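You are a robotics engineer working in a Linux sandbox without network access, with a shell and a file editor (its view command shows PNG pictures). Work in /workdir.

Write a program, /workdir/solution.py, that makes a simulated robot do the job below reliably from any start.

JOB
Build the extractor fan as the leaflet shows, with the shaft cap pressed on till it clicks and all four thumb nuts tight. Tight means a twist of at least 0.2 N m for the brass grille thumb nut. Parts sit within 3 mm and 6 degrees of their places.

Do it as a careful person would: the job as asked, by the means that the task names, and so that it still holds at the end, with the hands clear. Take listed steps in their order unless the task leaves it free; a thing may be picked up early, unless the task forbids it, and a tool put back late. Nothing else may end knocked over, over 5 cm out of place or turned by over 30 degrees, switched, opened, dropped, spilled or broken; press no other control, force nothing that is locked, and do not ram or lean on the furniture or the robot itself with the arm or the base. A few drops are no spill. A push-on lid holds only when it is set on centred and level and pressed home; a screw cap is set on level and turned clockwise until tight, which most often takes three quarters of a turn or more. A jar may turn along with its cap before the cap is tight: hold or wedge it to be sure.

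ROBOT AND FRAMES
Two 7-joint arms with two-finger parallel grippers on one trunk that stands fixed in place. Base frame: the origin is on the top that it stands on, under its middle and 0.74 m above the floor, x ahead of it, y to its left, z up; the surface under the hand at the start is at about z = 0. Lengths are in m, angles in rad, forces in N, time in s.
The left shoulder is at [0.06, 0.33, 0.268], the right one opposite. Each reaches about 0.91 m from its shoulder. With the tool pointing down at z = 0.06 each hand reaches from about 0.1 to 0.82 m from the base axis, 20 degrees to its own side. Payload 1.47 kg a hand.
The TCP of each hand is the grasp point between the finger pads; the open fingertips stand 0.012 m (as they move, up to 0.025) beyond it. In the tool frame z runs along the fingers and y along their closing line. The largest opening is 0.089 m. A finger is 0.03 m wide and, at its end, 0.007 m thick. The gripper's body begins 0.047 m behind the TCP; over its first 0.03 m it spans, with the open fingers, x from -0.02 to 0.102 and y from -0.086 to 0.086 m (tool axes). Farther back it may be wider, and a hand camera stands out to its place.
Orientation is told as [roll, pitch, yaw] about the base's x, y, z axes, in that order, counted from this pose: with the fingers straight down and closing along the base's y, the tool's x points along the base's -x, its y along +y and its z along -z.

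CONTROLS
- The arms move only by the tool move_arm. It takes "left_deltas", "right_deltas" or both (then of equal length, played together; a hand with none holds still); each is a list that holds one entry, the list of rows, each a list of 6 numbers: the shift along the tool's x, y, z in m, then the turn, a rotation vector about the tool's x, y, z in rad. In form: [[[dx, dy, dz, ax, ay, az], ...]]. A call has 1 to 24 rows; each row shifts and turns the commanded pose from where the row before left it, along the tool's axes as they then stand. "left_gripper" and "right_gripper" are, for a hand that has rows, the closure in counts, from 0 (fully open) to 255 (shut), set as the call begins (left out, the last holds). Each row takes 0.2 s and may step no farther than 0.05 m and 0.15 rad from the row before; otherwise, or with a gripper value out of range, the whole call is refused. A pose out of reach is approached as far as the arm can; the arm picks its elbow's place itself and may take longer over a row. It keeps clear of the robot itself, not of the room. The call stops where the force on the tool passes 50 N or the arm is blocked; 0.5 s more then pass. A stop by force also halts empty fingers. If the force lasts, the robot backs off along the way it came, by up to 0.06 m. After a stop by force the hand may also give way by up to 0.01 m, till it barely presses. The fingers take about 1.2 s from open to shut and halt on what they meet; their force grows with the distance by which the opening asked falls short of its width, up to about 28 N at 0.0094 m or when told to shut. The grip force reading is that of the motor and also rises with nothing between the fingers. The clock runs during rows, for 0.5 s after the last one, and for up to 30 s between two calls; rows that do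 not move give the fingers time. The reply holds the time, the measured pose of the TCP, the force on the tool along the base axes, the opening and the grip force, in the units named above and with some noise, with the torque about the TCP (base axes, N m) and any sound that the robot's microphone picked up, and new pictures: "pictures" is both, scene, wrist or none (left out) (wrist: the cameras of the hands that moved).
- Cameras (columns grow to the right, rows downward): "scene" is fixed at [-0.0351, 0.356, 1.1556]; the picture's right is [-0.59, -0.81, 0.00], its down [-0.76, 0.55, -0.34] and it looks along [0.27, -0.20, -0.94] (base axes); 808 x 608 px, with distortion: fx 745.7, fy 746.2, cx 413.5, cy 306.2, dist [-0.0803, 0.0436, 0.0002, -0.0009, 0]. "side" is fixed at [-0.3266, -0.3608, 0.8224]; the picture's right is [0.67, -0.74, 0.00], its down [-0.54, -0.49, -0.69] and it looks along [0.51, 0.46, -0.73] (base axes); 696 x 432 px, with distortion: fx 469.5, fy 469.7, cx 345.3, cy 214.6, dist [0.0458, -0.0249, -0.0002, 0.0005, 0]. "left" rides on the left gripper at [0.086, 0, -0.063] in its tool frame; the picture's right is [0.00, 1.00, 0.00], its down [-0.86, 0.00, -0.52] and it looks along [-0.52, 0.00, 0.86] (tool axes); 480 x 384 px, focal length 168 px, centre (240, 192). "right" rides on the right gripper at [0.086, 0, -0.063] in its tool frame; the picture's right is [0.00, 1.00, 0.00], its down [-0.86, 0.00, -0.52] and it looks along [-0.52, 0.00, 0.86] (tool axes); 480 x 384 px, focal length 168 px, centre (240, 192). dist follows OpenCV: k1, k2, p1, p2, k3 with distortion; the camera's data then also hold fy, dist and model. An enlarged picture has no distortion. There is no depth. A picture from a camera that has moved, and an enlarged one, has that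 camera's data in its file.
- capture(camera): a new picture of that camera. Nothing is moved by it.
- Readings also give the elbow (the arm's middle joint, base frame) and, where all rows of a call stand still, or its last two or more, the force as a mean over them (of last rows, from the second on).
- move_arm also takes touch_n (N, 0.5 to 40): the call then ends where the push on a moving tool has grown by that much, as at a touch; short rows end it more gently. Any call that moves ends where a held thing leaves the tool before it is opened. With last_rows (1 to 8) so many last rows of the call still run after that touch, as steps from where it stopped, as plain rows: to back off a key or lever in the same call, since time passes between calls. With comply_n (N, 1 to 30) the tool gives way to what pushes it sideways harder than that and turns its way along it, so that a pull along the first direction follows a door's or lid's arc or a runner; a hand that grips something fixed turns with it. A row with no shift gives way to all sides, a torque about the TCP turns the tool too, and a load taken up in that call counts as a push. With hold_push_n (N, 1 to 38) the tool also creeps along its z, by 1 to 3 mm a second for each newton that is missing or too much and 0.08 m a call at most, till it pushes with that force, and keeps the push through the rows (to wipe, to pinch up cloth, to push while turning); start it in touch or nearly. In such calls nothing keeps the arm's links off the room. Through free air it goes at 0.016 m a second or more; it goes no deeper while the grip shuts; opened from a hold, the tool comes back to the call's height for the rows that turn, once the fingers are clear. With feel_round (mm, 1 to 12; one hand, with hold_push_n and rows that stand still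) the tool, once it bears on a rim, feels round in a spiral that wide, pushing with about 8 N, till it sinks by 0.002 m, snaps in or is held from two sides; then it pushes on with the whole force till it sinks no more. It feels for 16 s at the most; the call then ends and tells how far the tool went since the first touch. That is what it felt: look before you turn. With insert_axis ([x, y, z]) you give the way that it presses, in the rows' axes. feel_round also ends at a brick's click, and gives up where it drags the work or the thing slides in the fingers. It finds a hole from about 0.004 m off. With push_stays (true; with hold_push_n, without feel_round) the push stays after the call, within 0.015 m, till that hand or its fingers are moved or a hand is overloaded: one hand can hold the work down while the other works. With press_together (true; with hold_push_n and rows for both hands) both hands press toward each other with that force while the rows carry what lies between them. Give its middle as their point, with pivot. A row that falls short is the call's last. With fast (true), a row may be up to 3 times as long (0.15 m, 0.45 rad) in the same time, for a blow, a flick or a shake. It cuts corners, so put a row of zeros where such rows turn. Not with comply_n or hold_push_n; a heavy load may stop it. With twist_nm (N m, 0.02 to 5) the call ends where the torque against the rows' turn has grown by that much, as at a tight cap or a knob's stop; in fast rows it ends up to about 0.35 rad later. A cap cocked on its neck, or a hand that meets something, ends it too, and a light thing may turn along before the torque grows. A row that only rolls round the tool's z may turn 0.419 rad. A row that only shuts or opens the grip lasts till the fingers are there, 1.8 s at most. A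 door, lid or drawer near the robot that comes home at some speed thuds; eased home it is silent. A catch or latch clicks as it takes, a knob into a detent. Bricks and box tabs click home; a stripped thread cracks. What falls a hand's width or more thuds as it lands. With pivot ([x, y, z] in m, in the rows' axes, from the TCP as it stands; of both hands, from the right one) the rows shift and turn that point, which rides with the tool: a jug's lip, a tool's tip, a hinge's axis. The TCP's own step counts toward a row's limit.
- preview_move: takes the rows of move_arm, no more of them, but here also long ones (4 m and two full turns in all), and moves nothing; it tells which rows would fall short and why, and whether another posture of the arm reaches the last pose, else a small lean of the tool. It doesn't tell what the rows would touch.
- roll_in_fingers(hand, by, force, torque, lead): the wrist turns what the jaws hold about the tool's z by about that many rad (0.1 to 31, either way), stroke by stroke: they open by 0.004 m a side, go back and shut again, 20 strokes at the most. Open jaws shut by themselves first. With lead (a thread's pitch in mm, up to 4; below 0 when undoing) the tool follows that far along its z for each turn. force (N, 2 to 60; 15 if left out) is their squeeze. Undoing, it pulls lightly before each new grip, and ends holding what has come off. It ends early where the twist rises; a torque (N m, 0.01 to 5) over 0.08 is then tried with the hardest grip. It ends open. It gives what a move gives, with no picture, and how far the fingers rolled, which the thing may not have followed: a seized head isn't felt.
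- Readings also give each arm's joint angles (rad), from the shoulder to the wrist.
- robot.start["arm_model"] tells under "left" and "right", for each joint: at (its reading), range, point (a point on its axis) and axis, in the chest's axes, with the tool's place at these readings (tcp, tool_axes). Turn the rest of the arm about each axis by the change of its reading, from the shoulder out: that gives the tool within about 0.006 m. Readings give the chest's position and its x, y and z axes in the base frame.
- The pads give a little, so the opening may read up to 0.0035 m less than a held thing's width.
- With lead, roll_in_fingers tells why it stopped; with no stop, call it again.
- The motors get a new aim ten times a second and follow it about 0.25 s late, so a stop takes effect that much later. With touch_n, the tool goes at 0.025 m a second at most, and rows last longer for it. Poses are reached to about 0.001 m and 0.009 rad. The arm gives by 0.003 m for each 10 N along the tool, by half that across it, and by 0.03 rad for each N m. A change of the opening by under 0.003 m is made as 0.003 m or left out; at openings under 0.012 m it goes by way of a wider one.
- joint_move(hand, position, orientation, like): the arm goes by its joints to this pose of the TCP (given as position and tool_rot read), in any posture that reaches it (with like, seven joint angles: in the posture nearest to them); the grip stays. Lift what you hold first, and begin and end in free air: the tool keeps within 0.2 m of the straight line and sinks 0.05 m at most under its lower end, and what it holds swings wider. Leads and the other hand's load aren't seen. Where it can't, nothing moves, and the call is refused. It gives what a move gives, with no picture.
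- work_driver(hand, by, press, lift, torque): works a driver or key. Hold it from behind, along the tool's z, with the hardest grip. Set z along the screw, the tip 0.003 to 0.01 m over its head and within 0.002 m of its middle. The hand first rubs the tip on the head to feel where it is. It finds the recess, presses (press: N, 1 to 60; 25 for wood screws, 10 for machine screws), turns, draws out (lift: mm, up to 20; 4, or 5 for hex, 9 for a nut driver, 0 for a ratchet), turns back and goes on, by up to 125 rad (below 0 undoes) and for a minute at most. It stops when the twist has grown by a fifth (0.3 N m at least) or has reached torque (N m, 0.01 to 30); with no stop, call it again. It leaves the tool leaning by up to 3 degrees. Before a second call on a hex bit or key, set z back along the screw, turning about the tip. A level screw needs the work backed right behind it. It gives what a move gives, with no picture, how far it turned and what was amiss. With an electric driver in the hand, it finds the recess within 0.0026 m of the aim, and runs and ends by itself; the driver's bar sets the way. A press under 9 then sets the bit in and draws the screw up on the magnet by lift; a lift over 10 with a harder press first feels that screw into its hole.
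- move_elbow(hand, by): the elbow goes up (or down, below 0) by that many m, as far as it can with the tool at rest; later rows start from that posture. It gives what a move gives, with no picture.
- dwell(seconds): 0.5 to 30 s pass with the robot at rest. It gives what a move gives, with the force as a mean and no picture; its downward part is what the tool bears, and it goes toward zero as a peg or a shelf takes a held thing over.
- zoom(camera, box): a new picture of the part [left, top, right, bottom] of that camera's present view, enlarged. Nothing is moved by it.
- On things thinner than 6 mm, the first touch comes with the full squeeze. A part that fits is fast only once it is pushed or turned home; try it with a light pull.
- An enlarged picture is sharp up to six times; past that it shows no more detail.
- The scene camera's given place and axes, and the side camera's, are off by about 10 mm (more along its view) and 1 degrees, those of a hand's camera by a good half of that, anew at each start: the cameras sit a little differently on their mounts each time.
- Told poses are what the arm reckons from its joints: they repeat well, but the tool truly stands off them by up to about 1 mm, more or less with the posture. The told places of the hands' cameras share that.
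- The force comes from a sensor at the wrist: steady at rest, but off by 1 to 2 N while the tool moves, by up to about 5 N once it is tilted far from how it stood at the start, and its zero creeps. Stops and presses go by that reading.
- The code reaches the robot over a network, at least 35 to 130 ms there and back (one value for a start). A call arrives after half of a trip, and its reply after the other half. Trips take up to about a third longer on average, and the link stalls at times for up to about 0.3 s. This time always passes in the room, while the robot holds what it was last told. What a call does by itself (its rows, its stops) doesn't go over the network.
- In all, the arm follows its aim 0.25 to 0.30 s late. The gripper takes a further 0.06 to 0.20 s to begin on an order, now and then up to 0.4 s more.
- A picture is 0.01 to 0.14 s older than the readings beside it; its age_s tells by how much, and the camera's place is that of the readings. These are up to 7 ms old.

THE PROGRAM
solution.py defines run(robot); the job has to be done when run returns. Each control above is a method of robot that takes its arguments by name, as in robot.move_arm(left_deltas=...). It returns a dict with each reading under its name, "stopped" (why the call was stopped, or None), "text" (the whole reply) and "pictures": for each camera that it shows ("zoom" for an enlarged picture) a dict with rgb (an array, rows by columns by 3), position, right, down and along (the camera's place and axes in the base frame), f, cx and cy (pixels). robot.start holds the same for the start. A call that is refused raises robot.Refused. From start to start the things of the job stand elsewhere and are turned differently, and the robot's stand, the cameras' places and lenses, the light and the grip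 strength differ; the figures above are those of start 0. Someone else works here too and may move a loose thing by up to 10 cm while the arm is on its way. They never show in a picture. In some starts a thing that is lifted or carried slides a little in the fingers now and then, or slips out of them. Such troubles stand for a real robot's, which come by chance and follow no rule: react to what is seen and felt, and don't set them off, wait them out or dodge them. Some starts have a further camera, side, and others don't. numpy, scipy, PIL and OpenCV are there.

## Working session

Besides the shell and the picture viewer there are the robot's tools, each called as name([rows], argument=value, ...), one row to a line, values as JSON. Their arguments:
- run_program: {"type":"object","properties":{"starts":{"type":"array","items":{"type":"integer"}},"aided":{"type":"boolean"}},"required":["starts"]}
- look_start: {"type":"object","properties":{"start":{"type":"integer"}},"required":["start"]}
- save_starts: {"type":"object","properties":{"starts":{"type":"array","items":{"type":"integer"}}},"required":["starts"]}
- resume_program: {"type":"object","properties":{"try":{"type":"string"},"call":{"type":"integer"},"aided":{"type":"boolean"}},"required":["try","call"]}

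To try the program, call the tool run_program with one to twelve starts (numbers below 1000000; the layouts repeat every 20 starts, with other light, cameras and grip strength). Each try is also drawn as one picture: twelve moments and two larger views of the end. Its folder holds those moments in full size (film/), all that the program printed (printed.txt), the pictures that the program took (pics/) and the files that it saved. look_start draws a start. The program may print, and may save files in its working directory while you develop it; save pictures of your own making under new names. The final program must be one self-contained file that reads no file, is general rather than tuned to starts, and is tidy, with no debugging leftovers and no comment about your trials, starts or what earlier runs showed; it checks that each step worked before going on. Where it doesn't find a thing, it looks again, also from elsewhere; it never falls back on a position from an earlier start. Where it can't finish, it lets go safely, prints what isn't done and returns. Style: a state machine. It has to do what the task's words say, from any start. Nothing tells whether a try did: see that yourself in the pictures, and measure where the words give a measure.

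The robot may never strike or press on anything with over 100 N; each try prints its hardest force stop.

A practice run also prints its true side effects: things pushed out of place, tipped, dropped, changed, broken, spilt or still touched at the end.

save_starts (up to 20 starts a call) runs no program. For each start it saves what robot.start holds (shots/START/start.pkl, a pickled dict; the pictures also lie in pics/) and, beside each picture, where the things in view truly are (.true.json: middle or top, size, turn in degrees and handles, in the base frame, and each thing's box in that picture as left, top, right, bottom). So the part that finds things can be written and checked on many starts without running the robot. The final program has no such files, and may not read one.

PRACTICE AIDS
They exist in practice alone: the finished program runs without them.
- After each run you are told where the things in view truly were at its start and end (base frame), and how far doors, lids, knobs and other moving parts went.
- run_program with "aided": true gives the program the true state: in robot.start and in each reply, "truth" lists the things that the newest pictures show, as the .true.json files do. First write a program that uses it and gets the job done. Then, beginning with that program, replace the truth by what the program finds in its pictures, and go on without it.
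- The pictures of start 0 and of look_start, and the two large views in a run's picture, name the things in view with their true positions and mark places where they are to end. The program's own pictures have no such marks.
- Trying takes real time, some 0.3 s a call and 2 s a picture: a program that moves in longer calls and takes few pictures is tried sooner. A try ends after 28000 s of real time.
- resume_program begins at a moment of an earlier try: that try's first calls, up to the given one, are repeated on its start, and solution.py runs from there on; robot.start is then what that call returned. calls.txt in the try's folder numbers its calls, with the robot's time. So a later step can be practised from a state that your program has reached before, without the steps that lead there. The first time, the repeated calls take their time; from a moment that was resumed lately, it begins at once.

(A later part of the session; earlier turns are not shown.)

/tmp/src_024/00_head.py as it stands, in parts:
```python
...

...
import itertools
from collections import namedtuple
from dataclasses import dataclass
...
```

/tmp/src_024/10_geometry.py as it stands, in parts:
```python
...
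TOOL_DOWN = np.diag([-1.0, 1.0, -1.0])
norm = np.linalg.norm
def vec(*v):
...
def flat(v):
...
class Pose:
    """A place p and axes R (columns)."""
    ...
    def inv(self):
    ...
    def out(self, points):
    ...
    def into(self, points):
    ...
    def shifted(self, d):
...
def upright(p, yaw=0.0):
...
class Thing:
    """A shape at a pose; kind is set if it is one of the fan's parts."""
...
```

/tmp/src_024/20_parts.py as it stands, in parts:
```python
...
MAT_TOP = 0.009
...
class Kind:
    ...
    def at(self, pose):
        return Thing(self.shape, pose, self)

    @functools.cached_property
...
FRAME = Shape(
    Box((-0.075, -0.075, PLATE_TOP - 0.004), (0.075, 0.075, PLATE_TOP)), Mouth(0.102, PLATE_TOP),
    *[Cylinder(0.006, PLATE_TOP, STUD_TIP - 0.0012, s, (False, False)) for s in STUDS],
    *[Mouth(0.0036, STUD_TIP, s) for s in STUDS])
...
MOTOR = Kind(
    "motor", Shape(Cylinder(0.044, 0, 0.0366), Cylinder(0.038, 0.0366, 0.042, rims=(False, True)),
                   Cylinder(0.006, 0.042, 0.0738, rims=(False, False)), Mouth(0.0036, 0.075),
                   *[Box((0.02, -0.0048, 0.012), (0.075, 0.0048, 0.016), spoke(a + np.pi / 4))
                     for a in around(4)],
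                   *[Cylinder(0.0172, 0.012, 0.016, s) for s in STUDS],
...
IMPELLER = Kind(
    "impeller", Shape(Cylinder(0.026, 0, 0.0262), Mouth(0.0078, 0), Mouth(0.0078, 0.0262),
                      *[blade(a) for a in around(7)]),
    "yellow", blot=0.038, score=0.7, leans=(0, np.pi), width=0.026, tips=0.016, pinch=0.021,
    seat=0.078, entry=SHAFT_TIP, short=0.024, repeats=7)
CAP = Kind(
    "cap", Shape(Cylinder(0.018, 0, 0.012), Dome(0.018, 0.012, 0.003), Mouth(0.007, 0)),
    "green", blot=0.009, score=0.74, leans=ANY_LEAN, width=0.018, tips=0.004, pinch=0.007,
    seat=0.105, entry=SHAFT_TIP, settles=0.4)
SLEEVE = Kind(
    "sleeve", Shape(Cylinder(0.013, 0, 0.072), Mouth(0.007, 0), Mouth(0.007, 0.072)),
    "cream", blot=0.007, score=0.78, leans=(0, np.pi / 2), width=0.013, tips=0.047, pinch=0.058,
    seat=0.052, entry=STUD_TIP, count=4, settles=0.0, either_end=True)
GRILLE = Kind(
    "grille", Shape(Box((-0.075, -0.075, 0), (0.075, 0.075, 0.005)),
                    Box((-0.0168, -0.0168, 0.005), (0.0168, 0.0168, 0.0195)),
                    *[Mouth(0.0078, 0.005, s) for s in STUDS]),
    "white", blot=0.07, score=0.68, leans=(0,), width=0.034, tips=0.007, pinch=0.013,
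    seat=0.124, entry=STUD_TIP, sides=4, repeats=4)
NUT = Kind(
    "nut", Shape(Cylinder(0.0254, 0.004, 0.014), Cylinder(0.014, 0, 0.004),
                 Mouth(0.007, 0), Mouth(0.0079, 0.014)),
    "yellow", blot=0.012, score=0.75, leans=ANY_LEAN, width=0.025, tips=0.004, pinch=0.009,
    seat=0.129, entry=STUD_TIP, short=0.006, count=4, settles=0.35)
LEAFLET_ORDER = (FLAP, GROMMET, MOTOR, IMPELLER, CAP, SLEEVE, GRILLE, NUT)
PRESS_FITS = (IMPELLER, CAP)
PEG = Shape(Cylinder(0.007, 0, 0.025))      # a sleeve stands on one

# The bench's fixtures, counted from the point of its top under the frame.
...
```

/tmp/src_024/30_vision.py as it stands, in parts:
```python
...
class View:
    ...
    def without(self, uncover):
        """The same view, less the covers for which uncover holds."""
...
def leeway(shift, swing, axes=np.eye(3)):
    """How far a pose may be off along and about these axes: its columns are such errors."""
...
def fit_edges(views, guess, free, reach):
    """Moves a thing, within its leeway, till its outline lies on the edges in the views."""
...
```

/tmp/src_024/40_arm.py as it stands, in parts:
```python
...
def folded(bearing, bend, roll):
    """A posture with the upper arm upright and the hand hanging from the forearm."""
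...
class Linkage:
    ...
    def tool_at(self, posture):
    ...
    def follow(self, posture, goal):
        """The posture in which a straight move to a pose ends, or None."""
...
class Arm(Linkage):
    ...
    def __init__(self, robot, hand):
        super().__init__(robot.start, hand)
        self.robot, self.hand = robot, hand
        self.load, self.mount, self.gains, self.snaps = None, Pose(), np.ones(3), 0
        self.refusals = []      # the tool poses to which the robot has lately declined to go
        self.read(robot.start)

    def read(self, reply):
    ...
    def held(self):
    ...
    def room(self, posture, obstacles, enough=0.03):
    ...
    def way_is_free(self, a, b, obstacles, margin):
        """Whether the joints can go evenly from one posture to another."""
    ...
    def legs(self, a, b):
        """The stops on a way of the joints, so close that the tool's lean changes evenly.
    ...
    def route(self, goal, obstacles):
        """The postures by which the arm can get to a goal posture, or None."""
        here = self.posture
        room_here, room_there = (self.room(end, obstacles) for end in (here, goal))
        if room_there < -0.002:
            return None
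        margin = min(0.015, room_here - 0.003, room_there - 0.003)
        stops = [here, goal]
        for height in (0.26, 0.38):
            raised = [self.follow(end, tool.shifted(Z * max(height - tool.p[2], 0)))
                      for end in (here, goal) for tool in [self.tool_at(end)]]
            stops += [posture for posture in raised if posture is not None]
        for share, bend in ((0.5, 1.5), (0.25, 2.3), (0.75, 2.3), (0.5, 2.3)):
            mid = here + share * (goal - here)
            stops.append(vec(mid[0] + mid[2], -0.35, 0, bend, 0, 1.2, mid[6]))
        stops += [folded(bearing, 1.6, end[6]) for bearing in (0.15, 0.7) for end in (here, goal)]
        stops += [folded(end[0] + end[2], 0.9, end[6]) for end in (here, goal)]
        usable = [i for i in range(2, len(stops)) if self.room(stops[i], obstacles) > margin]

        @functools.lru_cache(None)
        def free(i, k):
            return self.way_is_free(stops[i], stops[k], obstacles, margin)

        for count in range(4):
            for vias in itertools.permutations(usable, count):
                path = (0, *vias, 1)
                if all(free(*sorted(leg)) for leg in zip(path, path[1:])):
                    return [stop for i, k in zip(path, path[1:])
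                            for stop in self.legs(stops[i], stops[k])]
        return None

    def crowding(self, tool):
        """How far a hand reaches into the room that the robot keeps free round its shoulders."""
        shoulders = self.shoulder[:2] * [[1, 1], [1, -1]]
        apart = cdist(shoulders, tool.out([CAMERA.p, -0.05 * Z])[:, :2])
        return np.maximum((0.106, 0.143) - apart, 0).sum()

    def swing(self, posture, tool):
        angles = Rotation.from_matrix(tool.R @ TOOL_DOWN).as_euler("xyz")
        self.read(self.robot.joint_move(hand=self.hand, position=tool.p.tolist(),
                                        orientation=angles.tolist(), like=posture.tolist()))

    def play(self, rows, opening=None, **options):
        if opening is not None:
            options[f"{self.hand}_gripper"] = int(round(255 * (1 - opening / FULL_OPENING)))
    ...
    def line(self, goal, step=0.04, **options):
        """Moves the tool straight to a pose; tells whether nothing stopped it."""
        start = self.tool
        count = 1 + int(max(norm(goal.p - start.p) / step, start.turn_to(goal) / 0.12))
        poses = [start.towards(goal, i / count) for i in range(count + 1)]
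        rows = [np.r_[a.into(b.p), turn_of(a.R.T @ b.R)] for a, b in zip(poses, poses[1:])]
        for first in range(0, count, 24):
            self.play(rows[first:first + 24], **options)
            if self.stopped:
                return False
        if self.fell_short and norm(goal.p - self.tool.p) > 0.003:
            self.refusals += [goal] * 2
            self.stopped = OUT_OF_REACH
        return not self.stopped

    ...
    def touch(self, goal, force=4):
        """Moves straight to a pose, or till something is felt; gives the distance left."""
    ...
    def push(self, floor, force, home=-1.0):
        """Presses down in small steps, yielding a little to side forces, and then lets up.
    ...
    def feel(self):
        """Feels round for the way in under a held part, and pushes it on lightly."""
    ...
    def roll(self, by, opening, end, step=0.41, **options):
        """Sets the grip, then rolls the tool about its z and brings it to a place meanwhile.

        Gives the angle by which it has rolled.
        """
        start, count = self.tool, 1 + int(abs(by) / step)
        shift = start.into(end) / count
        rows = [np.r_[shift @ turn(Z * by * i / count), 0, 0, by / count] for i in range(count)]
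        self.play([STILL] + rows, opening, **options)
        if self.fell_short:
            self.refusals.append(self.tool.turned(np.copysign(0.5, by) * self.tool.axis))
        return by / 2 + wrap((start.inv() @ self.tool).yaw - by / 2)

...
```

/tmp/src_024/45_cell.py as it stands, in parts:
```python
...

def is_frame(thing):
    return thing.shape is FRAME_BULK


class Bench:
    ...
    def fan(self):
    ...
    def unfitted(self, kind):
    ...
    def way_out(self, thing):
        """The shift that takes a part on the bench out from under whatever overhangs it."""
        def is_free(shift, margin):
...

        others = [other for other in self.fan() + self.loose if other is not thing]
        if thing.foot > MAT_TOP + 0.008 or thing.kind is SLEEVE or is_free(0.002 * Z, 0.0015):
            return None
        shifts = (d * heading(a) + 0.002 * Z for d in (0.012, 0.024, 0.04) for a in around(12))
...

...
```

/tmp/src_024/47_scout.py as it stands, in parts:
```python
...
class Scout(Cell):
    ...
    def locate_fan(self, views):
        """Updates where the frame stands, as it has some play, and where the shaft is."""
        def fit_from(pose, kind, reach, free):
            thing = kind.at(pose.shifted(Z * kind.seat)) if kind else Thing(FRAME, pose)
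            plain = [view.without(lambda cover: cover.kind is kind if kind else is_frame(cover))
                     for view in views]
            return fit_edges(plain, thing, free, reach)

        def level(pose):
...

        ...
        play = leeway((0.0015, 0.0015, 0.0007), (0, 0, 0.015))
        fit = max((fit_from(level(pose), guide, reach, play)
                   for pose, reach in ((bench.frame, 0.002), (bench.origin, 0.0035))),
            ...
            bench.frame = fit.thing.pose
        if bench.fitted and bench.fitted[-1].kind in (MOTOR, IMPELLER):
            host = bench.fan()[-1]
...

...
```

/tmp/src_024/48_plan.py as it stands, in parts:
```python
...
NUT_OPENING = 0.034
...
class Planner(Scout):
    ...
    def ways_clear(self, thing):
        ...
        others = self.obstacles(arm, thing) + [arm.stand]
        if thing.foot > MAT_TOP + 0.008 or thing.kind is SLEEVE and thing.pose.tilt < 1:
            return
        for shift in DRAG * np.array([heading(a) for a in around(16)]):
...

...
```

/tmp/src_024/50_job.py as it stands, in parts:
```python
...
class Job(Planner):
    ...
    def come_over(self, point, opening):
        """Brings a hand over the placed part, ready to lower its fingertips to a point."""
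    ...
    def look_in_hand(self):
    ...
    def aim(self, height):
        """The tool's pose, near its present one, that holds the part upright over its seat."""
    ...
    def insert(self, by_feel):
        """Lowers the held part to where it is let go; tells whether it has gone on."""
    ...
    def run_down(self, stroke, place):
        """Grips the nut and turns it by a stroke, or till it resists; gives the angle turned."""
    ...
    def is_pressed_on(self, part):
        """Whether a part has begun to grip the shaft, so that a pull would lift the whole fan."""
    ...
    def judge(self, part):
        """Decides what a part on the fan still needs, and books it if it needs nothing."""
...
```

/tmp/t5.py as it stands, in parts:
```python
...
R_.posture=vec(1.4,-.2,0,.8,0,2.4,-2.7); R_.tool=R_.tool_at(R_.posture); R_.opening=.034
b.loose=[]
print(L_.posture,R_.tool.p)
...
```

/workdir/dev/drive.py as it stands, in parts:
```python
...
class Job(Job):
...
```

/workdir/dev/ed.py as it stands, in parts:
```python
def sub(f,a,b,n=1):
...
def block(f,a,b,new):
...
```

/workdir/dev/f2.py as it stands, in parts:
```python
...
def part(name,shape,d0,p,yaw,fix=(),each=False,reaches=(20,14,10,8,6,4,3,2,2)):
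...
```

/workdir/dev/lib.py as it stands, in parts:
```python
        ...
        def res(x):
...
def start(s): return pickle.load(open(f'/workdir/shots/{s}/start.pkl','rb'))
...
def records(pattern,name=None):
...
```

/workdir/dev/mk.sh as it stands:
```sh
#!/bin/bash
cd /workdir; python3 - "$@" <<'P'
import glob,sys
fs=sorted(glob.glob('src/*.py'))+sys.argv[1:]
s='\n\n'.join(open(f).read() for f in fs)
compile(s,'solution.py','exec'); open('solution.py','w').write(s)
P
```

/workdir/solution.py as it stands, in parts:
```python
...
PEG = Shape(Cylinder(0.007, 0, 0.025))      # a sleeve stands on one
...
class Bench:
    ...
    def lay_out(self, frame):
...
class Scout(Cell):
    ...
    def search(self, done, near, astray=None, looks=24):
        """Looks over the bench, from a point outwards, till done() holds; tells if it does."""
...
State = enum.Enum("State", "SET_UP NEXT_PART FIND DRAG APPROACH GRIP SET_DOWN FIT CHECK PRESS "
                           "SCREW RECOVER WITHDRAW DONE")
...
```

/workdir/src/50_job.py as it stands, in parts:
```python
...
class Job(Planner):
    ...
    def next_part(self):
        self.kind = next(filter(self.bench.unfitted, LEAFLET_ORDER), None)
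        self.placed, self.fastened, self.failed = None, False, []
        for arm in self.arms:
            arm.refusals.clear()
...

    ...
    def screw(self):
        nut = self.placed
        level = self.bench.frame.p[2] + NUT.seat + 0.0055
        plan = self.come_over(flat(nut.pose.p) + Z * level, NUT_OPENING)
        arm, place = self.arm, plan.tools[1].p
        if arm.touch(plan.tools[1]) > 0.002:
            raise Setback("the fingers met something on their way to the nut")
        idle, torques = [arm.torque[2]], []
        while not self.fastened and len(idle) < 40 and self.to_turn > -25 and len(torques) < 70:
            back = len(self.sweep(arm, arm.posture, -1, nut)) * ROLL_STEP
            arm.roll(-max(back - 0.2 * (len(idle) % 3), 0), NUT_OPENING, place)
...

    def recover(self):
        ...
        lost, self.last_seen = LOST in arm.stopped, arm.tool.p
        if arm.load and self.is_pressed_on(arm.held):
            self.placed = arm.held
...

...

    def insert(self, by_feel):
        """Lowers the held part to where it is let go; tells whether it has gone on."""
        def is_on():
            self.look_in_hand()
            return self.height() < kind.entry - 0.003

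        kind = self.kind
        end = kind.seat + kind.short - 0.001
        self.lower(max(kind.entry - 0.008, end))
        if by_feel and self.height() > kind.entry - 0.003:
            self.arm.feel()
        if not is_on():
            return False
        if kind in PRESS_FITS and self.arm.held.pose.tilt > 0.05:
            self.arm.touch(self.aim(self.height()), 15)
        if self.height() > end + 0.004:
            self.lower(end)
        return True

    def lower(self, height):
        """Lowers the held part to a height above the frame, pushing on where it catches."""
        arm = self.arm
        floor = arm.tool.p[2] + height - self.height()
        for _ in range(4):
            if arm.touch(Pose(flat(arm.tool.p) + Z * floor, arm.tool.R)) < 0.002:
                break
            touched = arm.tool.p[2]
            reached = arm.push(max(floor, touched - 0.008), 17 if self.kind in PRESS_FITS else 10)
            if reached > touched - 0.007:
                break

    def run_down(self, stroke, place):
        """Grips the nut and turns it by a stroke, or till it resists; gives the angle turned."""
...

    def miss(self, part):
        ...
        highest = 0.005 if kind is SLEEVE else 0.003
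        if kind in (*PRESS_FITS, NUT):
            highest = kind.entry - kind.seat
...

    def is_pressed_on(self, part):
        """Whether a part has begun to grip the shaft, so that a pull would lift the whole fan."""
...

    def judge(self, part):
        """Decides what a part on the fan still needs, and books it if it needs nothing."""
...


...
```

```bash
cd /workdir; cat > /tmp/e1.py <<'E'
exec(open('/workdir/dev/ed.py').read())
sub('00_head.py','from collections import namedtuple','from collections import deque, namedtuple')
sub('20_parts.py','PRESS_FITS = (IMPELLER, CAP)\n','PRESS_FITS = (IMPELLER, CAP)\nFASTENERS = (*PRESS_FITS, NUT)\n')
sub('20_parts.py','''        return Thing(self.shape, pose, self)
''','''        return Thing(self.shape, pose, self)
''')
# arm
sub('40_arm.py','''        self.refusals = []      # the tool poses to which the robot has lately declined to go
''','''        self.refusals = []      # the tool poses to which the robot has lately declined to go
        self.trail = deque(maxlen=12)       # the postures by which it has come
''')
block('40_arm.py','''        room_here, room_there = (self.room''','''    def crowding(''','''        room_here, room_there = (self.room(end, obstacles) for end in (here, goal))
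        if room_there < -0.002:
            return None
        stops = []
        for height in (0.26, 0.38):
            raised = [self.follow(end, tool.shifted(Z * max(height - tool.p[2], 0)))
                      for end in (here, goal) for tool in [self.tool_at(end)]]
            stops += [posture for posture in raised if posture is not None]
        for share, bend in ((0.5, 1.5), (0.25, 2.3), (0.75, 2.3), (0.5, 2.3)):
            mid = here + share * (goal - here)
            stops.append(vec(mid[0] + mid[2], -0.35, 0, bend, 0, 1.2, mid[6]))
        stops += [folded(bearing, 1.6, end[6]) for bearing in (0.15, 0.7) for end in (here, goal)]
        stops += [folded(end[0] + end[2], 0.9, end[6]) for end in (here, goal)]
        margin = min(0.015, room_here - 0.003, room_there - 0.003)
        path = self.thread(goal, stops, obstacles, margin)
        if not path:
            path = self.thread(goal, stops + list(self.trail), obstacles, min(margin, 0.006))
        return path and [stop for a, b in zip(path, path[1:]) for stop in self.legs(a, b)]

    def thread(self, goal, stops, obstacles, margin):
        """A free way to a goal posture by as few of some stops as may be, or None."""
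        if self.way_is_free(self.posture, goal, obstacles, margin):
            return [self.posture, goal]
        paths, unreached = [[self.posture]], dict(enumerate(stops))
        for path in paths:
            for i, stop in list(unreached.items()):
                if self.way_is_free(path[-1], stop, obstacles, margin):
                    if self.way_is_free(stop, goal, obstacles, margin):
                        return path + [stop, goal]
                    paths.append(path + [unreached.pop(i)])
        return None

''')
sub('40_arm.py','''        paths, unreached = [[self.posture]], dict(enumerate(stops))
''','''        paths = [[self.posture]]
        unreached = {i: stop for i, stop in enumerate(stops) if self.room(stop, obstacles) > margin}
''')
sub('40_arm.py','''        angles = Rotation.from_matrix(tool.R @ TOOL_DOWN).as_euler("xyz")
''','''        angles = Rotation.from_matrix(tool.R @ TOOL_DOWN).as_euler("xyz")
        self.trail.append(posture)
''')
sub('40_arm.py','''        start, count = self.tool, 1 + int(abs(by) / step)
        shift = start.into(end) / count
''','''        start = self.tool
        count = 1 + int(max(abs(by) / step, norm(end - start.p) / 0.001))
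        shift = start.into(end) / count
''')
# cell
sub('45_cell.py','''        if thing.foot > MAT_TOP + 0.008 or thing.kind is SLEEVE or is_free(0.002 * Z, 0.0015):
''','''        if not can_slide(thing) or is_free(0.002 * Z, 0.0015):
''')
sub('45_cell.py','''def is_frame(thing):''','''def can_slide(thing):
    """Whether a part lies on the bench itself, and not on a peg or on the fan."""
    return thing.foot < MAT_TOP + 0.008 and (thing.kind is not SLEEVE or thing.pose.tilt > 1)


def is_frame(thing):''')
sub('48_plan.py','''        if thing.foot > MAT_TOP + 0.008 or thing.kind is SLEEVE and thing.pose.tilt < 1:
''','''        if not can_slide(thing):
''')
# scout
sub('47_scout.py','''            thing = kind.at(pose.shifted(Z * kind.seat)) if kind else Thing(FRAME, pose)
            plain = [view.without(lambda cover: cover.kind is kind if kind else is_frame(cover))
                     for view in views]
            return fit_edges(plain, thing, free, reach)
''','''            """The score and the frame's pose, from a fit of the frame or of a part on it."""
            seat = Pose(Z * kind.seat if kind else 0 * Z)
            plain = [view.without(lambda cover: cover.kind is kind if kind else is_frame(cover))
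                     for view in views]
            fit = fit_edges(plain, Thing(kind.shape if kind else FRAME, pose @ seat, kind), free, reach)
            return fit.score, fit.thing.pose @ seat.inv()
''')
block('47_scout.py','''        fit = max((fit_from(level(pose)''','''        if bench.fitted and bench.fitted[-1].kind in (MOTOR''','''        score, frame = max((fit_from(level(pose), guide, reach, play)
                            for pose, reach in ((bench.frame, 0.002), (bench.origin, 0.0035))),
                           key=lambda fit: fit[0])
        if score < 0.75 or bench.frame.tilt > 0.01:       # it may have ridden up on the jig
            _, rough = fit_from(bench.frame, guide, 0.012, leeway((0.006, 0.006, 0.003), 0.04))
            better, astray = fit_from(rough, guide, 0.002, leeway(0.002, 0.015))
            if better > max(score + 0.05, 0.7) and astray.tilt > 0.02:
                score, frame = better, astray
        if score > 0.5 and guide:
            bench.frame = frame
            score, frame = fit_from(frame, None, 0.0008, leeway((0.0004, 0.0004, 0), (0, 0, 0.003)))
        if score > 0.5:
            bench.frame = frame
''')
# job
sub('50_job.py','self.is_pressed_on(','self.is_caught(',n=2)
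block('50_job.py','''    def is_pressed_on(''','''    def judge(''','''    def is_caught(self, part):
        """Whether a part has begun to grip the shaft or a stud, so a pull would lift the fan."""
        if part.kind is not self.kind or part.kind not in FASTENERS:
            return False
        pose, seat = self.bench.frame.inv() @ part.pose, self.bench.seat(part.kind)
        return (norm(flat(pose.p - seat)) < 0.005 and pose.tilt < 0.4
                and seat[2] - 0.004 < pose.p[2] < part.kind.entry - 0.002)

''')
sub('50_job.py','kind in (*PRESS_FITS, NUT)','kind in FASTENERS',n=2)
block('50_job.py','''    def insert(''','''    def run_down(''','''    def insert(self, by_feel):
        """Lowers the held part to where it is let go; tells whether it has gone on."""
        kind = self.kind
        end = kind.seat + kind.short - 0.001
        on = kind.entry - (0.003 if kind in FASTENERS else 0.008)
        self.lower(max(on - 0.005, end))
        if by_feel and self.height() > on:
            self.arm.feel()
        self.look_in_hand()
        if self.height() > on:
            return False
        if kind in PRESS_FITS and self.arm.held.pose.tilt > 0.05:
            self.arm.touch(self.aim(self.height()), 15)
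        if self.height() > end + 0.004:
            self.lower(end)
        return True

    def lower(self, height):
        """Lowers the held part to a height above the frame, pushing on where it catches."""
        arm, up = self.arm, self.bench.frame.axis
        floor = arm.tool.p[2] + height - self.height()
        for _ in range(4):
            if arm.touch(arm.tool.shifted(up * (floor - arm.tool.p[2]))) < 0.002:
                break
            touched = arm.tool.p[2]
            reached = arm.push(max(floor, touched - 0.008), 17 if self.kind in PRESS_FITS else 10)
            if reached > touched - 0.007:
                break

''')
sub('50_job.py','''        level = self.bench.frame.p[2] + NUT.seat + 0.0055
        plan = self.come_over(flat(nut.pose.p) + Z * level, NUT_OPENING)
''','''        spot = flat(self.bench.frame.into(nut.pose.p)) + Z * (NUT.seat + 0.0055)
        plan = self.come_over(self.bench.frame.out(spot), NUT_OPENING)
''')
sub('50_job.py','''        idle, torques = [arm.torque[2]], []
        while not self.fastened and len(idle) < 40 and self.to_turn > -25 and len(torques) < 70:
''','''        idle, torques, self.to_turn = [arm.torque[2]], [], max(self.to_turn, 0)
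        while not self.fastened and len(idle) < 40 and self.to_turn > -45 and len(torques) < 70:
''')
sub('50_job.py','''        self.placed, self.fastened, self.failed = None, False, []
''','''        self.placed, self.fastened, self.to_turn, self.failed = None, False, 0.0, []
''')
E
python3 /tmp/e1.py; awk 'length>100{print FILENAME": "FNR}' src/*.py; grep -n "def locate_fan" -A42 src/47_scout.py; python3 /tmp/t5.py | head -8 | cut -c1-200
```

```text
src/47_scout.py: 102
95:    def locate_fan(self, views):
96-        """Updates where the frame stands, as it has some play, and where the shaft is."""
97-        def fit_from(pose, kind, reach, free):
98-            """The score and the frame's pose, from a fit of the frame or of a part on it."""
99-            seat = Pose(Z * kind.seat if kind else 0 * Z)
100-            plain = [view.without(lambda cover: cover.kind is kind if kind else is_frame(cover))
101-                     for view in views]
102-            fit = fit_edges(plain, Thing(kind.shape if kind else FRAME, pose @ seat, kind), free, reach)
103-            return fit.score, fit.thing.pose @ seat.inv()
104-
105-        def level(pose):
106-            return upright(flat(pose.p) + Z * MAT_TOP, pose.yaw)
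107-
108-        bench = self.bench
109-        guide = None if bench.unfitted(GRILLE) else GRILLE      # it hides most of the frame
110-        play = leeway((0.0015, 0.0015, 0.0007), (0, 0, 0.015))
111-        score, frame = max((fit_from(level(pose), guide, reach, play)
112-                            for pose, reach in ((bench.frame, 0.002), (bench.origin, 0.0035))),
113-                           key=lambda fit: fit[0])
114-        if score < 0.75 or bench.frame.tilt > 0.01:       # it may have ridden up on the jig
115-            _, rough = fit_from(bench.frame, guide, 0.012, leeway((0.006, 0.006, 0.003), 0.04))
116-            better, astray = fit_from(rough, guide, 0.002, leeway(0.002, 0.015))
117-            if better > max(score + 0.05, 0.7) and astray.tilt > 0.02:
118-                score, frame = better, astray
119-        if score > 0.5 and guide:
120-            bench.frame = frame
121-            score, frame = fit_from(frame, None, 0.0008, leeway((0.0004, 0.0004, 0), (0, 0, 0.003)))
122-        if score > 0.5:
123-            bench.frame = frame
124-        if bench.fitted and bench.fitted[-1].kind in (MOTOR, IMPELLER):
125-            host = bench.fan()[-1]
126-            fit = fit_edges([view.without(lambda cover: cover.kind is host.kind) for view in views],
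127-                            host, leeway((0.001, 0.001, 0), (0, 0, 0.03)), 0.002)
128-            if fit.score > 0.5:
129-                bench.fitted[-1] = host.at(bench.frame.inv() @ fit.thing.pose)
130-
131-    def see_on_fan(self, arm, guesses):
132-        """Looks for a part at about one of some poses on the fan; gives it as it is, or None."""
133-        kind, point = guesses[0].kind, (guesses[0].middle + guesses[-1].middle) / 2
134-        for stale in self.bench.lying(kind):
135-            if norm(flat(stale.middle - point)) < 0.01:
136-                self.bench.forget(stale)
137-        spread = norm(point - guesses[0].middle)
[ 0.0916  0.7174  1.6374  2.0827 -0.8475  0.9436 -2.8754] [ 0.0996 -0.1004  0.6584]
room 0.03 0.03 R room 0.03
[ 0.7763 -0.2478  0.      2.405   0.346   0.8673  1.8618] apart True route False alone False refuges 26
[ 0.7911 -0.2642  0.      2.4535  0.2324  0.7055  2.4513] apart True route False alone False refuges 26
[ 0.7593 -0.2192  0.      2.3437  0.3456  1.0557  1.3536] apart True route False alone False refuges 25
[ 0.0698 -0.3506  0.7     2.462   0.3721  0.6794  2.8563] apart True route False alone False refuges 25
[(array([-0.3, -0.2,  0. ,  1.5,  0. ,  1.7, -2.9]), False), (array([-0.3, -0.2,  0. ,  1.5,  0. ,  1.7, -2. ]), False), (array([-0.3, -0.2,  0. ,  0.8,  0. ,  2.4, -2.9]), False), (array([ 0. , -0.2,
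[(array([-0.3, -0.2,  0. ,  0.8,  0. ,  2.4, -2.7]), False), (array([-0.3, -0.2,  0. ,  0.8,  0. ,  2.4, -2. ]), False), (array([-0.3, -0.2,  0. ,  1.5,  0. ,  1.7, -2.7]), False), (array([ 0. , -0.2,
```

```bash
cd /workdir; cat > /tmp/e2.py <<'E'
exec(open('/workdir/dev/ed.py').read())
sub('40_arm.py','''        self.trail.append(posture)
''','')
sub('40_arm.py','''                                        orientation=angles.tolist(), like=posture.tolist()))
''','''                                        orientation=angles.tolist(), like=posture.tolist()))
        if not self.stopped:
            self.trail.append(self.posture)
''')
block('47_scout.py','''    def locate_fan(''','''        if bench.fitted and bench.fitted[-1].kind in (MOTOR''','''    def locate_fan(self, views):
        """Updates where the frame stands, as it has some play, and where the shaft is."""
        def fit_from(pose, kind, reach, free):
            """Fits the frame, or a part on it; gives the score and the frame's pose."""
            seat = Pose(Z * kind.seat) if kind else Pose()
            plain = [view.without(lambda cover: cover.kind is kind if kind else is_frame(cover))
                     for view in views]
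            fit = fit_edges(plain, kind.at(pose @ seat) if kind else Thing(FRAME, pose), free, reach)
            return fit.score, fit.thing.pose @ seat.inv()

        def level(pose):
            return upright(flat(pose.p) + Z * MAT_TOP, pose.yaw)

        bench = self.bench
        guide = None if bench.unfitted(GRILLE) else GRILLE      # it hides most of the frame
        play = leeway((0.0015, 0.0015, 0.0007), (0, 0, 0.015))
        score, frame = max((fit_from(level(pose), guide, reach, play)
                            for pose, reach in ((bench.frame, 0.002), (bench.origin, 0.0035))),
                           key=lambda fit: fit[0])
        if score < 0.75 or bench.frame.tilt > 0.01:     # it may have ridden up on the jig
            _, rough = fit_from(bench.frame, guide, 0.012, leeway((0.006, 0.006, 0.003), 0.04))
            better, astray = fit_from(rough, guide, 0.002, leeway(0.002, 0.015))
            if better > max(score + 0.05, 0.7) and astray.tilt > 0.02:
                score, frame = better, astray
        if score > 0.5 and guide:
            bench.frame = frame
            score, frame = fit_from(frame, None, 0.0008, leeway((0.0004, 0.0004, 0), (0, 0, 0.003)))
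        if score > 0.5:
            bench.frame = frame
''')
sub('47_scout.py','''            fit = fit_edges(plain, kind.at(pose @ seat) if kind else Thing(FRAME, pose), free, reach)
''','''            thing = kind.at(pose @ seat) if kind else Thing(FRAME, pose)
            fit = fit_edges(plain, thing, free, reach)
''')
E
python3 /tmp/e2.py; awk 'length>100{print FILENAME": "FNR}' src/*.py
sed -i 's/^b.loose=\[\]/b.loose=[]; L_.trail+=[vec(*q) for q in ((.7,-.2,0,1.6,0,1.6,.8),(.8,.1,.1,1.7,-.2,1.4,0),(.5,.3,.7,1.9,-.5,1.3,-.9),(.4,.5,1,2,-.7,1.1,-1.7),(.3,.7,1.4,2.1,-.9,.9,-2.6))]/' /tmp/t5.py; time python3 /tmp/t5.py | head -8 | cut -c1-200; cat dev/t_plan.py | head -60
```

```text
[ 0.0916  0.7174  1.6374  2.0827 -0.8475  0.9436 -2.8754] [ 0.0996 -0.1004  0.6584]
room 0.03 0.03 R room 0.03
[ 0.7763 -0.2478  0.      2.405   0.346   0.8673  1.8618] apart True route True alone True refuges 26
[ 0.7911 -0.2642  0.      2.4535  0.2324  0.7055  2.4513] apart True route True alone True refuges 26
[ 0.7593 -0.2192  0.      2.3437  0.3456  1.0557  1.3536] apart True route True alone True refuges 25
[ 0.0698 -0.3506  0.7     2.462   0.3721  0.6794  2.8563] apart True route True alone True refuges 25
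[(array([-0.3, -0.2,  0. ,  1.5,  0. ,  1.7, -2.9]), True), (array([-0.3, -0.2,  0. ,  1.5,  0. ,  1.7, -2. ]), True), (array([-0.3, -0.2,  0. ,  0.8,  0. ,  2.4, -2.9]), True), (array([ 0. , -0.2,  0
[(array([-0.3, -0.2,  0. ,  0.8,  0. ,  2.4, -2.7]), False), (array([-0.3, -0.2,  0. ,  0.8,  0. ,  2.4, -2. ]), False), (array([-0.3, -0.2,  0. ,  1.5,  0. ,  1.7, -2.7]), False), (array([ 0. , -0.2,
exec(open('/workdir/dev/lib.py').read()); exec(open('/workdir/dev/data.py').read()); exec(open('/workdir/dev/fake.py').read())
# planner test on saved layouts with truth
def things_of(s):
    T={}
    for c in ('scene','side','left','right'):
        f=f'/workdir/shots/{s}/pics/000_{c}.true.json'
        if os.path.exists(f):
            for t in json.load(open(f))['things']: T[tuple(t['centre'])]=t
    return list(T.values())
_go=Cell.go
def go(self,arm,run,tool):
    ok=_go(self,arm,run,tool)
    if not ok and os.environ.get('DBG'):
        idle=self.other(arm); swept=[t for q in run for t in arm.bulk(q)]
        pk=list(self.refuges(idle,[])); cl=list(self.refuges(idle,swept))
        print('NOGO',arm.hand,'from',arm.tool.p.round(2),arm.posture.round(1),'to',tool.p.round(2),run[0].round(1),'idlegap',round(least_gap(swept,idle.bulk(),0.05),3),'park',len(pk),len(cl),'route alone',arm.route(run[0],self.obstacles(arm)) is not None,'rooms',[round(arm.room(q,self.obstacles(arm)),3) for q in (arm.posture,run[0])],
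          'idle',idle.tool.p.round(2),idle.posture.round(1),[(arm.route(run[0],self.obstacles(arm)+idle.bulk(p[0])) is not None, idle.route(p[0],self.obstacles(idle)+arm.bulk()) is not None) for p in cl[:4]])
    return ok
Cell.go=go
for s in map(int,sys.argv[1:]):
    r=FakeRobot(s); J=Job(r); b=J.bench; b.lay_out(upright(frame_xy(s)))
    for t in things_of(s):
        th=true_thing(t)
        if t['tilt']>3:
            k=th.kind; th=k.at(Pose(R=turn(np.radians(t['tilt'])*heading(np.radians(t['yaw'])))@th.pose.R))
            th=th.at(th.pose.shifted(vec(*t['centre'])-th.middle))
            lv=min((0,MAT_TOP),key=lambda z:abs(z-th.foot)); 
            if th.foot<0: th=th.at(th.pose.shifted(-Z*th.foot))
        b.loose.append(th)
    b.fixtures+=[Thing(PEG,x.pose) for x in b.lying(SLEEVE)]
    out=[]; T0=time.time()
    for kind in LEAFLET_ORDER:
        while b.unfitted(kind) and b.lying(kind):
            t0=time.time(); p=J.set_out(J.picks(b.lying(kind))); dt=time.time()-t0
            if not p:
                t0=time.time(); p=J.set_out(J.picks(b.neighbours(b.lying(kind)),True)); out.append('ASIDE')
            if not p:
                out.append(f'\n  NOPICK {kind.name} {[x.pose.p.round(3) for x in b.lying(kind)]} {dt:.1f}s\n'); th=b.lying(kind)[0]; b.forget(th); b.fitted.append(kind.at(Pose(b.seat(kind)))); continue
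            a=p.arm; k=p.thing.kind
            a.posture,a.tool=p.run[-1],p.tools[-1]
            b.forget(p.thing); a.load=p.load; a.opening=k.width
            pitch=angle(p.load.pose.axis,-Z); pin=p.load.pose.out(Z*k.pinch)
            tag=f'{k.name[:3]}:{a.hand[0]}'+(f' p{pitch:.2f} w{p.tools[1].R[2,0]:.2f} al{pin[0]*1e3:.0f} d{(fingertip(k.width)-pin[2])*1e3:.0f}' if pitch>0.16 or abs(pin[0])>1e-4 else '')+(f' o{p.opening-k.width:.3f}' if p.opening-k.width<0.01 else '')+(f' {dt:.0f}s' if dt>3 else '')
            if p.direct:
                f=J.set_out(J.fittings(a,a.load))
                if not f: tag+=' NOFIT'
                else: a.posture,a.tool=f.run[1],f.tools[1]
                a.load=None; part=kind.at(b.frame@Pose(b.seat(kind)))
                if kind is NUT:
                    q=J.set_out(J.descents(part,part.pose.p+Z*0.0055,NUT_OPENING))
                    tag+=f' scr{q.arm.hand[0]}{(len(q.run)-2)*ROLL_STEP:.1f}' if q else ' NOSCREW'
                if kind in PRESS_FITS:
                    q=J.set_out(J.descents(part,part.pose.p+Z*0.02,0.011)); tag+='' if q else ' NOPRESS'
                b.fitted.append(kind.at(Pose(b.seat(kind))))
            else:
                f=J.set_out(J.set_downs(a,a.load)); part=a.load.at(f.tools[1]@a.load.pose)
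                tag+=f' SET t{part.pose.tilt:.2f} drop{(part.foot-MAT_TOP)*1e3:.1f}'; a.load=None
                b.note(k.at(upright(flat(part.middle)+Z*MAT_TOP)) if part.pose.tilt<0.5 else part)
            out.append(tag)
    print(s,f'{time.time()-T0:.0f}s',len(r.moves),' | '.join(out),flush=True)
real	0m10.575s
user	0m9.577s
sys	0m0.472s
```

```bash
cd /workdir; export OMP_NUM_THREADS=1; (python3 dev/t_plan.py 0 1 4 5 6 8 > /tmp/p1.txt 2>&1 &  python3 dev/t_plan.py 9 11 12 13 16 17 > /tmp/p2.txt 2>&1; wait); cat /tmp/p1.txt /tmp/p2.txt | sed 's/| [a-z]*:[lr] |/|/g; s/| [a-z]*:[lr] |/|/g' | cut -c1-330; dev/mk.sh dev/hook.py dev/drive.py; python3 -c "import ast;ast.parse(open('solution.py').read())"
```

```text
0 40s 59 fla:l | gro:l | sle:l | sle:l 19s | nut:l scrl6.2 | nut:l scrl6.5 | nut:l scrr3.8
1 54s 58 fla:l | gro:l p0.15 w0.15 al6 d1 8s | sle:l | sle:l 29s | nut:l scrl6.2 | nut:l scrl6.5 | nut:l p0.45 w-0.43 al11 d5 SET t0.00 drop0.0 | nut:l scrr3.8
4 30s 64 fla:l | gro:r | ASIDE | nut:r p0.15 w0.15 al-6 d5 5s SET t0.00 drop-0.0 | cap:r p1.50 w-0.07 al-11 d3 7s SET t0.30 drop0.0 | sle:l | nut:r scrr5.5 | nut:l scrl5.8 | nut:l scrl6.2
5 16s 54 fla:l | gro:r p0.00 w0.00 al6 d3 4s | sle:r | gri:r | nut:r scrr5.8 | nut:l p0.00 w0.00 al-6 d5 scrl5.8 | nut:l p0.60 w-0.56 al11 d4 SET t0.00 drop0.0 | nut:l scrl6.2
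6 38s 68 fla:l | gro:r p0.90 w0.78 al-11 d1 15s SET t0.00 drop0.0 | cap:r p1.20 w-0.37 al0 d1 11s SET t0.30 drop5.3 | sle:l | sle:l p0.30 w-0.29 al0 d11 | nut:r scrr5.8 | nut:l scrl6.0 | nut:l scrl6.0
8 36s 68 fla:l | gro:r p0.30 w-0.29 al6 d1 | gro:r p1.35 w-0.58 al11 d4 SET t1.42 drop0.0 | gro:r p1.50 w-0.22 al-6 d1 18s SET t0.30 drop3.1 | cap:l | sle:l p0.30 w-0.29 al0 d11 | nut:r scrr5.8 | nut:l scrl6.0 | nut:l p0.45 w-0.43 al11 d5 SET t0.00 drop0.0 | nut:l scrl6.5
9 15s 61 fla:l | gro:r | sle:r | sle:l p0.30 w-0.29 al-0 d11 | nut:l scrl6.0 | nut:l scrl6.0 | nut:r p0.30 w-0.61 al0 d1 scrr5.5
11 21s 78 fla:l | gro:r 4s | cap:r p0.00 w0.00 al6 d3 | sle:l | nut:r scrr5.5 | nut:l p0.00 w0.76 al-11 d1 scrl5.5 | nut:l p0.90 w0.78 al-11 d5 SET t0.00 drop0.0 | nut:l scrl6.0
12 37s 67 fla:l | gro:r 5s | gro:r p0.30 w-0.29 al6 d1 8s | sle:l | gri:r | nut:r scrr5.8 | nut:l p0.45 w0.43 al-11 d5 9s SET t0.00 drop0.0 | nut:l scrl6.0 | nut:l p0.45 w0.16 al-6 d1 7s SET t0.00 drop0.0 | nut:l scrl6.5
13 27s 58 fla:l | gro:r p0.00 w0.00 al-6 d4 | sle:r | gri:r | nut:r 4s scrr5.5 | nut:r scrr6.0 | nut:r 4s scrr5.8
16 15s 53 fla:l | gro:l p0.00 w0.00 al-6 d4 | sle:l | gri:r | nut:r scrr5.8 | nut:l scrl6.0 | nut:l scrl6.2
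17 28s 48 fla:l | gro:l p0.30 w-0.29 al6 d1 8s | gro:l p0.60 w-0.56 al11 d1 SET t0.00 drop0.0 | cap:l | sle:l p0.30 w0.29 al-0 d11 | nut:l scrl6.2 | nut:l scrl6.2 | nut:l p0.45 w-0.43 al11 d5 SET t0.00 drop0.0 | nut:l scrr5.8
```

```bash
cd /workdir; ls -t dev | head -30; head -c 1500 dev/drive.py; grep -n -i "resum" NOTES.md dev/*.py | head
```

```text
drive.py
t_drag.py
force.py
hook.py
st.sh
lg.sh
t_plan.py
fake.py
ed.py
survey.py
lib.py
data.py
collect.py
mk.sh
e8.py
e7.py
e6.py
common.py
e5.py
e4.py
pr.sh
e3.py
f2.py
f1.py
e2.py
mont.py
e1.py
exp_base.py
kin0.py
armfit.py
spy(None,'fit_held',True)
_rc=recognise
def recognise(v,k,seed):
    r=_rc(v,k,seed); who=sys._getframe(1).f_code.co_name
    if r or who=='refit': L('  recognise',k.name,seed,short(r),vs(r.thing) if r else '')
    if r or who=='refit' or k.colour not in('black','cream'): rec('recognise',(v,k,seed),r)
    return r
for _n in ('see_on_fan','refit'): spy(Scout,_n)
for _n in ('push','touch','roll','twist'): spy(Arm,_n)
_TRUTH=[[]]; _NOW=[0]; _N=[0]
_NAMES={'flap':'flap','motor':'motor','impeller':'impeller','grille':'fan grille','grommet':'grommet','sleeve':'sleeve','cap':'cap','nut':'nut'}
def vs(t):
    T=[x for x in _TRUTH[0] if _NAMES[t.kind.name] in x['name']]
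    if not T: return 'no truth'
    x=min(T,key=lambda x:norm(t.middle-x['centre']))
    return f"err{((t.middle-x['centre'])*1000).round(1)} tilt {np.degrees(t.pose.tilt):.0f}/{x['tilt']}"
class _Robot:
    def __init__(s,r): s.r=r; s.start=r.start; s.Refused=r.Refused
    def __getattr__(s,n):
        f=getattr(s.r,n)
        def g(**k):
            _N[0]+=1
            try: r=f(**k)
            except s.Refused as e: L('    REFUSED',n,str(e)[:200],{a:b for a,b in k.items() if 'deltas' not in a}); raise
            _NOW[0]=r.get('time',_NOW[0])
            if r.get('pictures') and 'truth' in r: _TRUTH[0]=r['truth']
            if n in('move_arm','joint_move'):
                h=k.get('hand') or ('left' if 'left_deltas' in k else 'right')
                extra=[l[:170] for l in r['text'].split('\n') if not l.startswit
```

```bash
cd /workdir; ls -t /tmp/*.py | head -12; grep -l "arm_model" /tmp/*.py runs/023*/solution.py 2>/dev/null | head -3; ls runs | tail -16; tail -25 runs/023*/solution.py | cut -c1-260
```

```text
/tmp/_all.py
/tmp/t5.py
/tmp/e2.py
/tmp/e1.py
/tmp/t6.py
/tmp/solution_024.py
/tmp/w7.py
/tmp/c5.py
/tmp/c4.py
/tmp/c3.py
/tmp/c2.py
/tmp/c1.py
/tmp/_all.py
/tmp/solution_024.py
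022_start92
022_start96
022_start97
023_start84
024_start1003
024_start1004
024_start1006
024_start1007
024_start1008
024_start1010
024_start1013
024_start1014
024_start1015
024_start1017
024_start1018
024_start1019
LEGS=[([0.1842, -0.1334, 0.2304], [0.3085, -0.2453, -1.761], [1.81, -0.751, -0.38, 2.607, -0.514, 1.568, 0.231]), ([0.2045, -0.1115, 0.2369], [0.6813, 0.0705, -2.5763], [1.71, -0.385, -0.25, 2.431, -0.524, 1.64, 1.077]), ([0.2107, -0.0808, 0.2136], [0.7314, 0.
def run(robot):
    print(robot.start.get("right_joint angles"))
    r=robot.dwell(seconds=0.5); print(r["time"],r["right_joint angles"])
    for p,o,q in LEGS:
        r=robot.joint_move(hand="right",position=p,orientation=o,like=q); print(r["time"],q,r["right_joint angles"],r["stopped"])
```

```bash
cd /workdir; cat > dev/mkres.py <<'E'
# mkres.py RUN:CALL ... -> /tmp/res.py (restores the state at the next_part that begins at CALL)
import re,base64,zlib,io,sys
exec(open('/workdir/dev/lib.py').read())
def P(p): return f'Pose({p.p.round(5).tolist()},{p.R.round(6).tolist()})'
def T(t): return f'{t.kind.name.upper()}.at({P(t.pose)})' if t.kind else f'Thing(PEG,{P(t.pose)})'
out='_STATES={\n'
for a in sys.argv[1:]:
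    run,call=a.split(':')
    L=[m for l in open(f'/workdir/runs/{run}/log.txt') for m in [re.search(r'== next_part \w+ t=(\S+) call=(\d+)',l)] if m]
    k=[m.group(2) for m in L].index(call); t=float(L[k].group(1))
    _,_,frame,loose,fitted,fix,cams=list(records(run,'state'))[k]
    st=start(int(run.split('start')[1])%20)
    model=json.loads(json.dumps(st['arm_model'],default=lambda x:x.tolist()))
    out+=f' {t}:({P(frame)},[{",".join(map(T,loose))}],[{",".join(map(T,fitted))}],[{",".join(map(T,fix))}],[{",".join(f"({P(m)},vec(*{g.round(4).tolist()}))" for m,g in cams)}],{model}),\n'
out+='''}
_su=Job.set_up; _ini=Job.__init__
def _state(r): return next((v for t,v in _STATES.items() if abs(r.start['time']-t)<1),None)
def _init(self,robot):
    if _state(robot): robot.start.setdefault('arm_model',_state(robot)[5])
    _ini(self,robot)
def _set_up(self):
    s=_state(self.robot)
    if not s: return _su(self)
    b=self.bench; b.lay_out(s[0]); b.frame=s[0]; b.loose=s[1]; b.fitted=s[2]; b.fixtures+=s[3]; self.last_seen=b.frame.p
    for a,(m,g) in zip(self.arms,s[4]): a.mount,a.gains=m,g
    self.active=min(self.arms,key=lambda a:norm(a.tool.p-b.frame.p))
    return State.NEXT_PART
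Job.set_up=_set_up; Job.__init__=_init
'''
open('/tmp/res.py','w').write(out)
E
python3 dev/mkres.py 024_start1013:781 024_start1006:851 && dev/mk.sh dev/hook.py dev/drive.py /tmp/res.py; python3 -c "import ast;ast.parse(open('solution.py').read())"; cut -c1-100 /tmp/res.py | head -4; tail -2 runs/024_start1013/calls.txt; sed -n '779,782p' runs/024_start1013/calls.txt; sed -n '850,852p' runs/024_start1006/calls.txt
```

```text
_STATES={
 931.8:(Pose([0.28033, 0.01075, 0.00841],[[0.999957, -0.009228, 0.0], [0.009228, 0.999957, 0.0], [0.
 1206.2:(Pose([0.27852, 0.10929, 0.00888],[[0.999926, 0.0122, 0.0], [-0.0122, 0.999926, 0.0], [0.0, 
}
1844 2691.4 s move_arm
1845 2694.0 s joint_move
779 931.8 s move_arm
780 931.9 s zoom
781 932.0 s zoom
782 934.0 s joint_move
850 1206.2 s zoom
851 1206.4 s zoom
852 1208.3 s move_arm
```

resume_program(try="024_start1006", call=851)

```text
start 1006: the program ran to its end; ended at 1346 s after 68 calls; force stops 0; side effects: none; picture: runs/025_start1006/film.png
truly, at the start (base frame, m): red draft flap middle [0.405, 0.27, 0.02], turned -90.0 degrees; fan motor middle [0.447, 0.445, 0.047], turned -121.0 degrees; yellow impeller middle [0.41, -0.04, 0.022], turned -90.0 degrees; white fan grille middle [0.431, -0.192, 0.019], turned 89.0 degrees; rubber grommet middle [0.312, 0.287, 0.015], turned 163.0 degrees; cream spacer sleeve middle [0.26, 0.34, 0.045], turned -90.0 degrees; rubber grommet middle [0.048, 0.229, 0.006], turned -38.0 degrees; cream spacer sleeve middle [0.19, 0.34, 0.045], turned -90.0 degrees; rubber grommet middle [0.33, -0.092, 0.015], turned 93.0 degrees; cream spacer sleeve middle [0.26, -0.12, 0.045], turned -90.0 degrees; rubber grommet middle [0.146, -0.033, 0.015], turned -14.0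 degrees; cream spacer sleeve middle [0.19, -0.12, 0.045], turned -90.0 degrees; green shaft cap middle [0.266, -0.321, 0.009], turned -1.0 degrees; brass grille thumb nut middle [0.229, 0.458, 0.016], turned -118.0 degrees; brass grille thumb nut middle [0.18, 0.481, 0.016], turned 21.0 degrees; brass grille thumb nut middle [0.26, -0.2, 0.016], turned -90.0 degrees
truly, at the end (base frame, m): red draft flap middle [0.28, 0.109, 0.03], turned -89.0 degrees; fan motor middle [0.279, 0.109, 0.082], turned -91.0 degrees; yellow impeller middle [0.279, 0.109, 0.1], turned -82.0 degrees; white fan grille middle [0.28, 0.11, 0.143], turned 89.0 degrees; rubber grommet middle [0.338, 0.166, 0.051], turned 166.0 degrees; cream spacer sleeve middle [0.221, 0.052, 0.097], turned -94.0 degrees; rubber grommet middle [0.337, 0.05, 0.051], turned 3.0 degrees; cream spacer sleeve middle [0.337, 0.05, 0.097], turned -88.0 degrees; rubber grommet middle [0.223, 0.168, 0.051], turned 73.0 degrees; cream spacer sleeve middle [0.339, 0.166, 0.097], turned -93.0 degrees; rubber grommet middle [0.222, 0.052, 0.051], turned -33.0 degrees; cream spacer sleeve middle [0.222, 0.169, 0.097], turned -93.0 degrees; green shaft cap middle [0.279, 0.109, 0.121], turned -71.0 degrees; brass grille thumb nut middle [0.221, 0.052, 0.145], turned -147.0 degrees; brass grille thumb nut middle [0.223, 0.168, 0.145], turned 2.0 degrees; brass grille thumb nut middle [0.339, 0.167, 0.145], turned -109.0 degrees
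[1346] The fan is built.
real 3736 sim 1346.3
```

resume_program(try="024_start1013", call=781)

```text
start 1013: the program ran to its end; ended at 1711 s after 408 calls; force stops 0; side effects: none; picture: runs/026_start1013/film.png
truly, at the start (base frame, m): red draft flap middle [0.405, 0.17, 0.02], turned -90.0 degrees; fan motor middle [0.439, 0.336, 0.047], turned 102.0 degrees; yellow impeller middle [0.41, -0.14, 0.022], turned -90.0 degrees; white fan grille middle [0.38, -0.29, 0.019], turned -90.0 degrees; rubber grommet middle [0.286, 0.209, 0.015], turned -25.0 degrees; cream spacer sleeve middle [0.26, 0.24, 0.045], turned -90.0 degrees; rubber grommet middle [0.196, 0.178, 0.015], turned 11.0 degrees; cream spacer sleeve middle [0.19, 0.24, 0.045], turned -90.0 degrees; rubber grommet middle [0.425, -0.057, 0.015], turned -145.0 degrees; cream spacer sleeve middle [0.26, -0.22, 0.045], turned -90.0 degrees; rubber grommet middle [0.251, -0.19, 0.015], turned -10.0 degrees; cream spacer sleeve middle [0.19, -0.22, 0.045], turned -90.0 degrees; green shaft cap middle [0.251, -0.335, 0.017], turned -2.0 degrees; brass grille thumb nut middle [0.205, 0.371, 0.016], turned -11.0 degrees; brass grille thumb nut middle [0.224, 0.298, 0.016], turned 35.0 degrees; brass grille thumb nut middle [0.23, -0.299, 0.016], turned -5.0 degrees
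truly, at the end (base frame, m): red draft flap middle [0.282, 0.01, 0.03], turned -90.0 degrees; fan motor middle [0.281, 0.011, 0.082], turned 90.0 degrees; yellow impeller middle [0.281, 0.011, 0.1], turned -69.0 degrees; white fan grille middle [0.281, 0.011, 0.143], turned -90.0 degrees; rubber grommet middle [0.223, -0.047, 0.051], turned -34.0 degrees; cream spacer sleeve middle [0.223, -0.047, 0.097], turned -88.0 degrees; rubber grommet middle [0.224, 0.069, 0.051], turned 5.0 degrees; cream spacer sleeve middle [0.223, 0.068, 0.097], turned -82.0 degrees; rubber grommet middle [0.34, 0.068, 0.051], turned -151.0 degrees; cream spacer sleeve middle [0.339, 0.068, 0.097], turned -95.0 degrees; rubber grommet middle [0.339, -0.047, 0.051], turned -18.0 degrees; cream spacer sleeve middle [0.339, -0.047, 0.097], turned 157.0 degrees; green shaft cap middle [0.281, 0.011, 0.121], turned 0.0 degrees; brass grille thumb nut middle [0.223, 0.068, 0.145], turned 146.0 degrees; brass grille thumb nut middle [0.223, -0.048, 0.145], turned 23.0 degrees; brass grille thumb nut middle [0.339, 0.068, 0.145], turned -39.0 degrees
[1130] GRIP: the grille does not show between the fingers
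[1711] The fan is built.
real 5006 sim 1710.8
```

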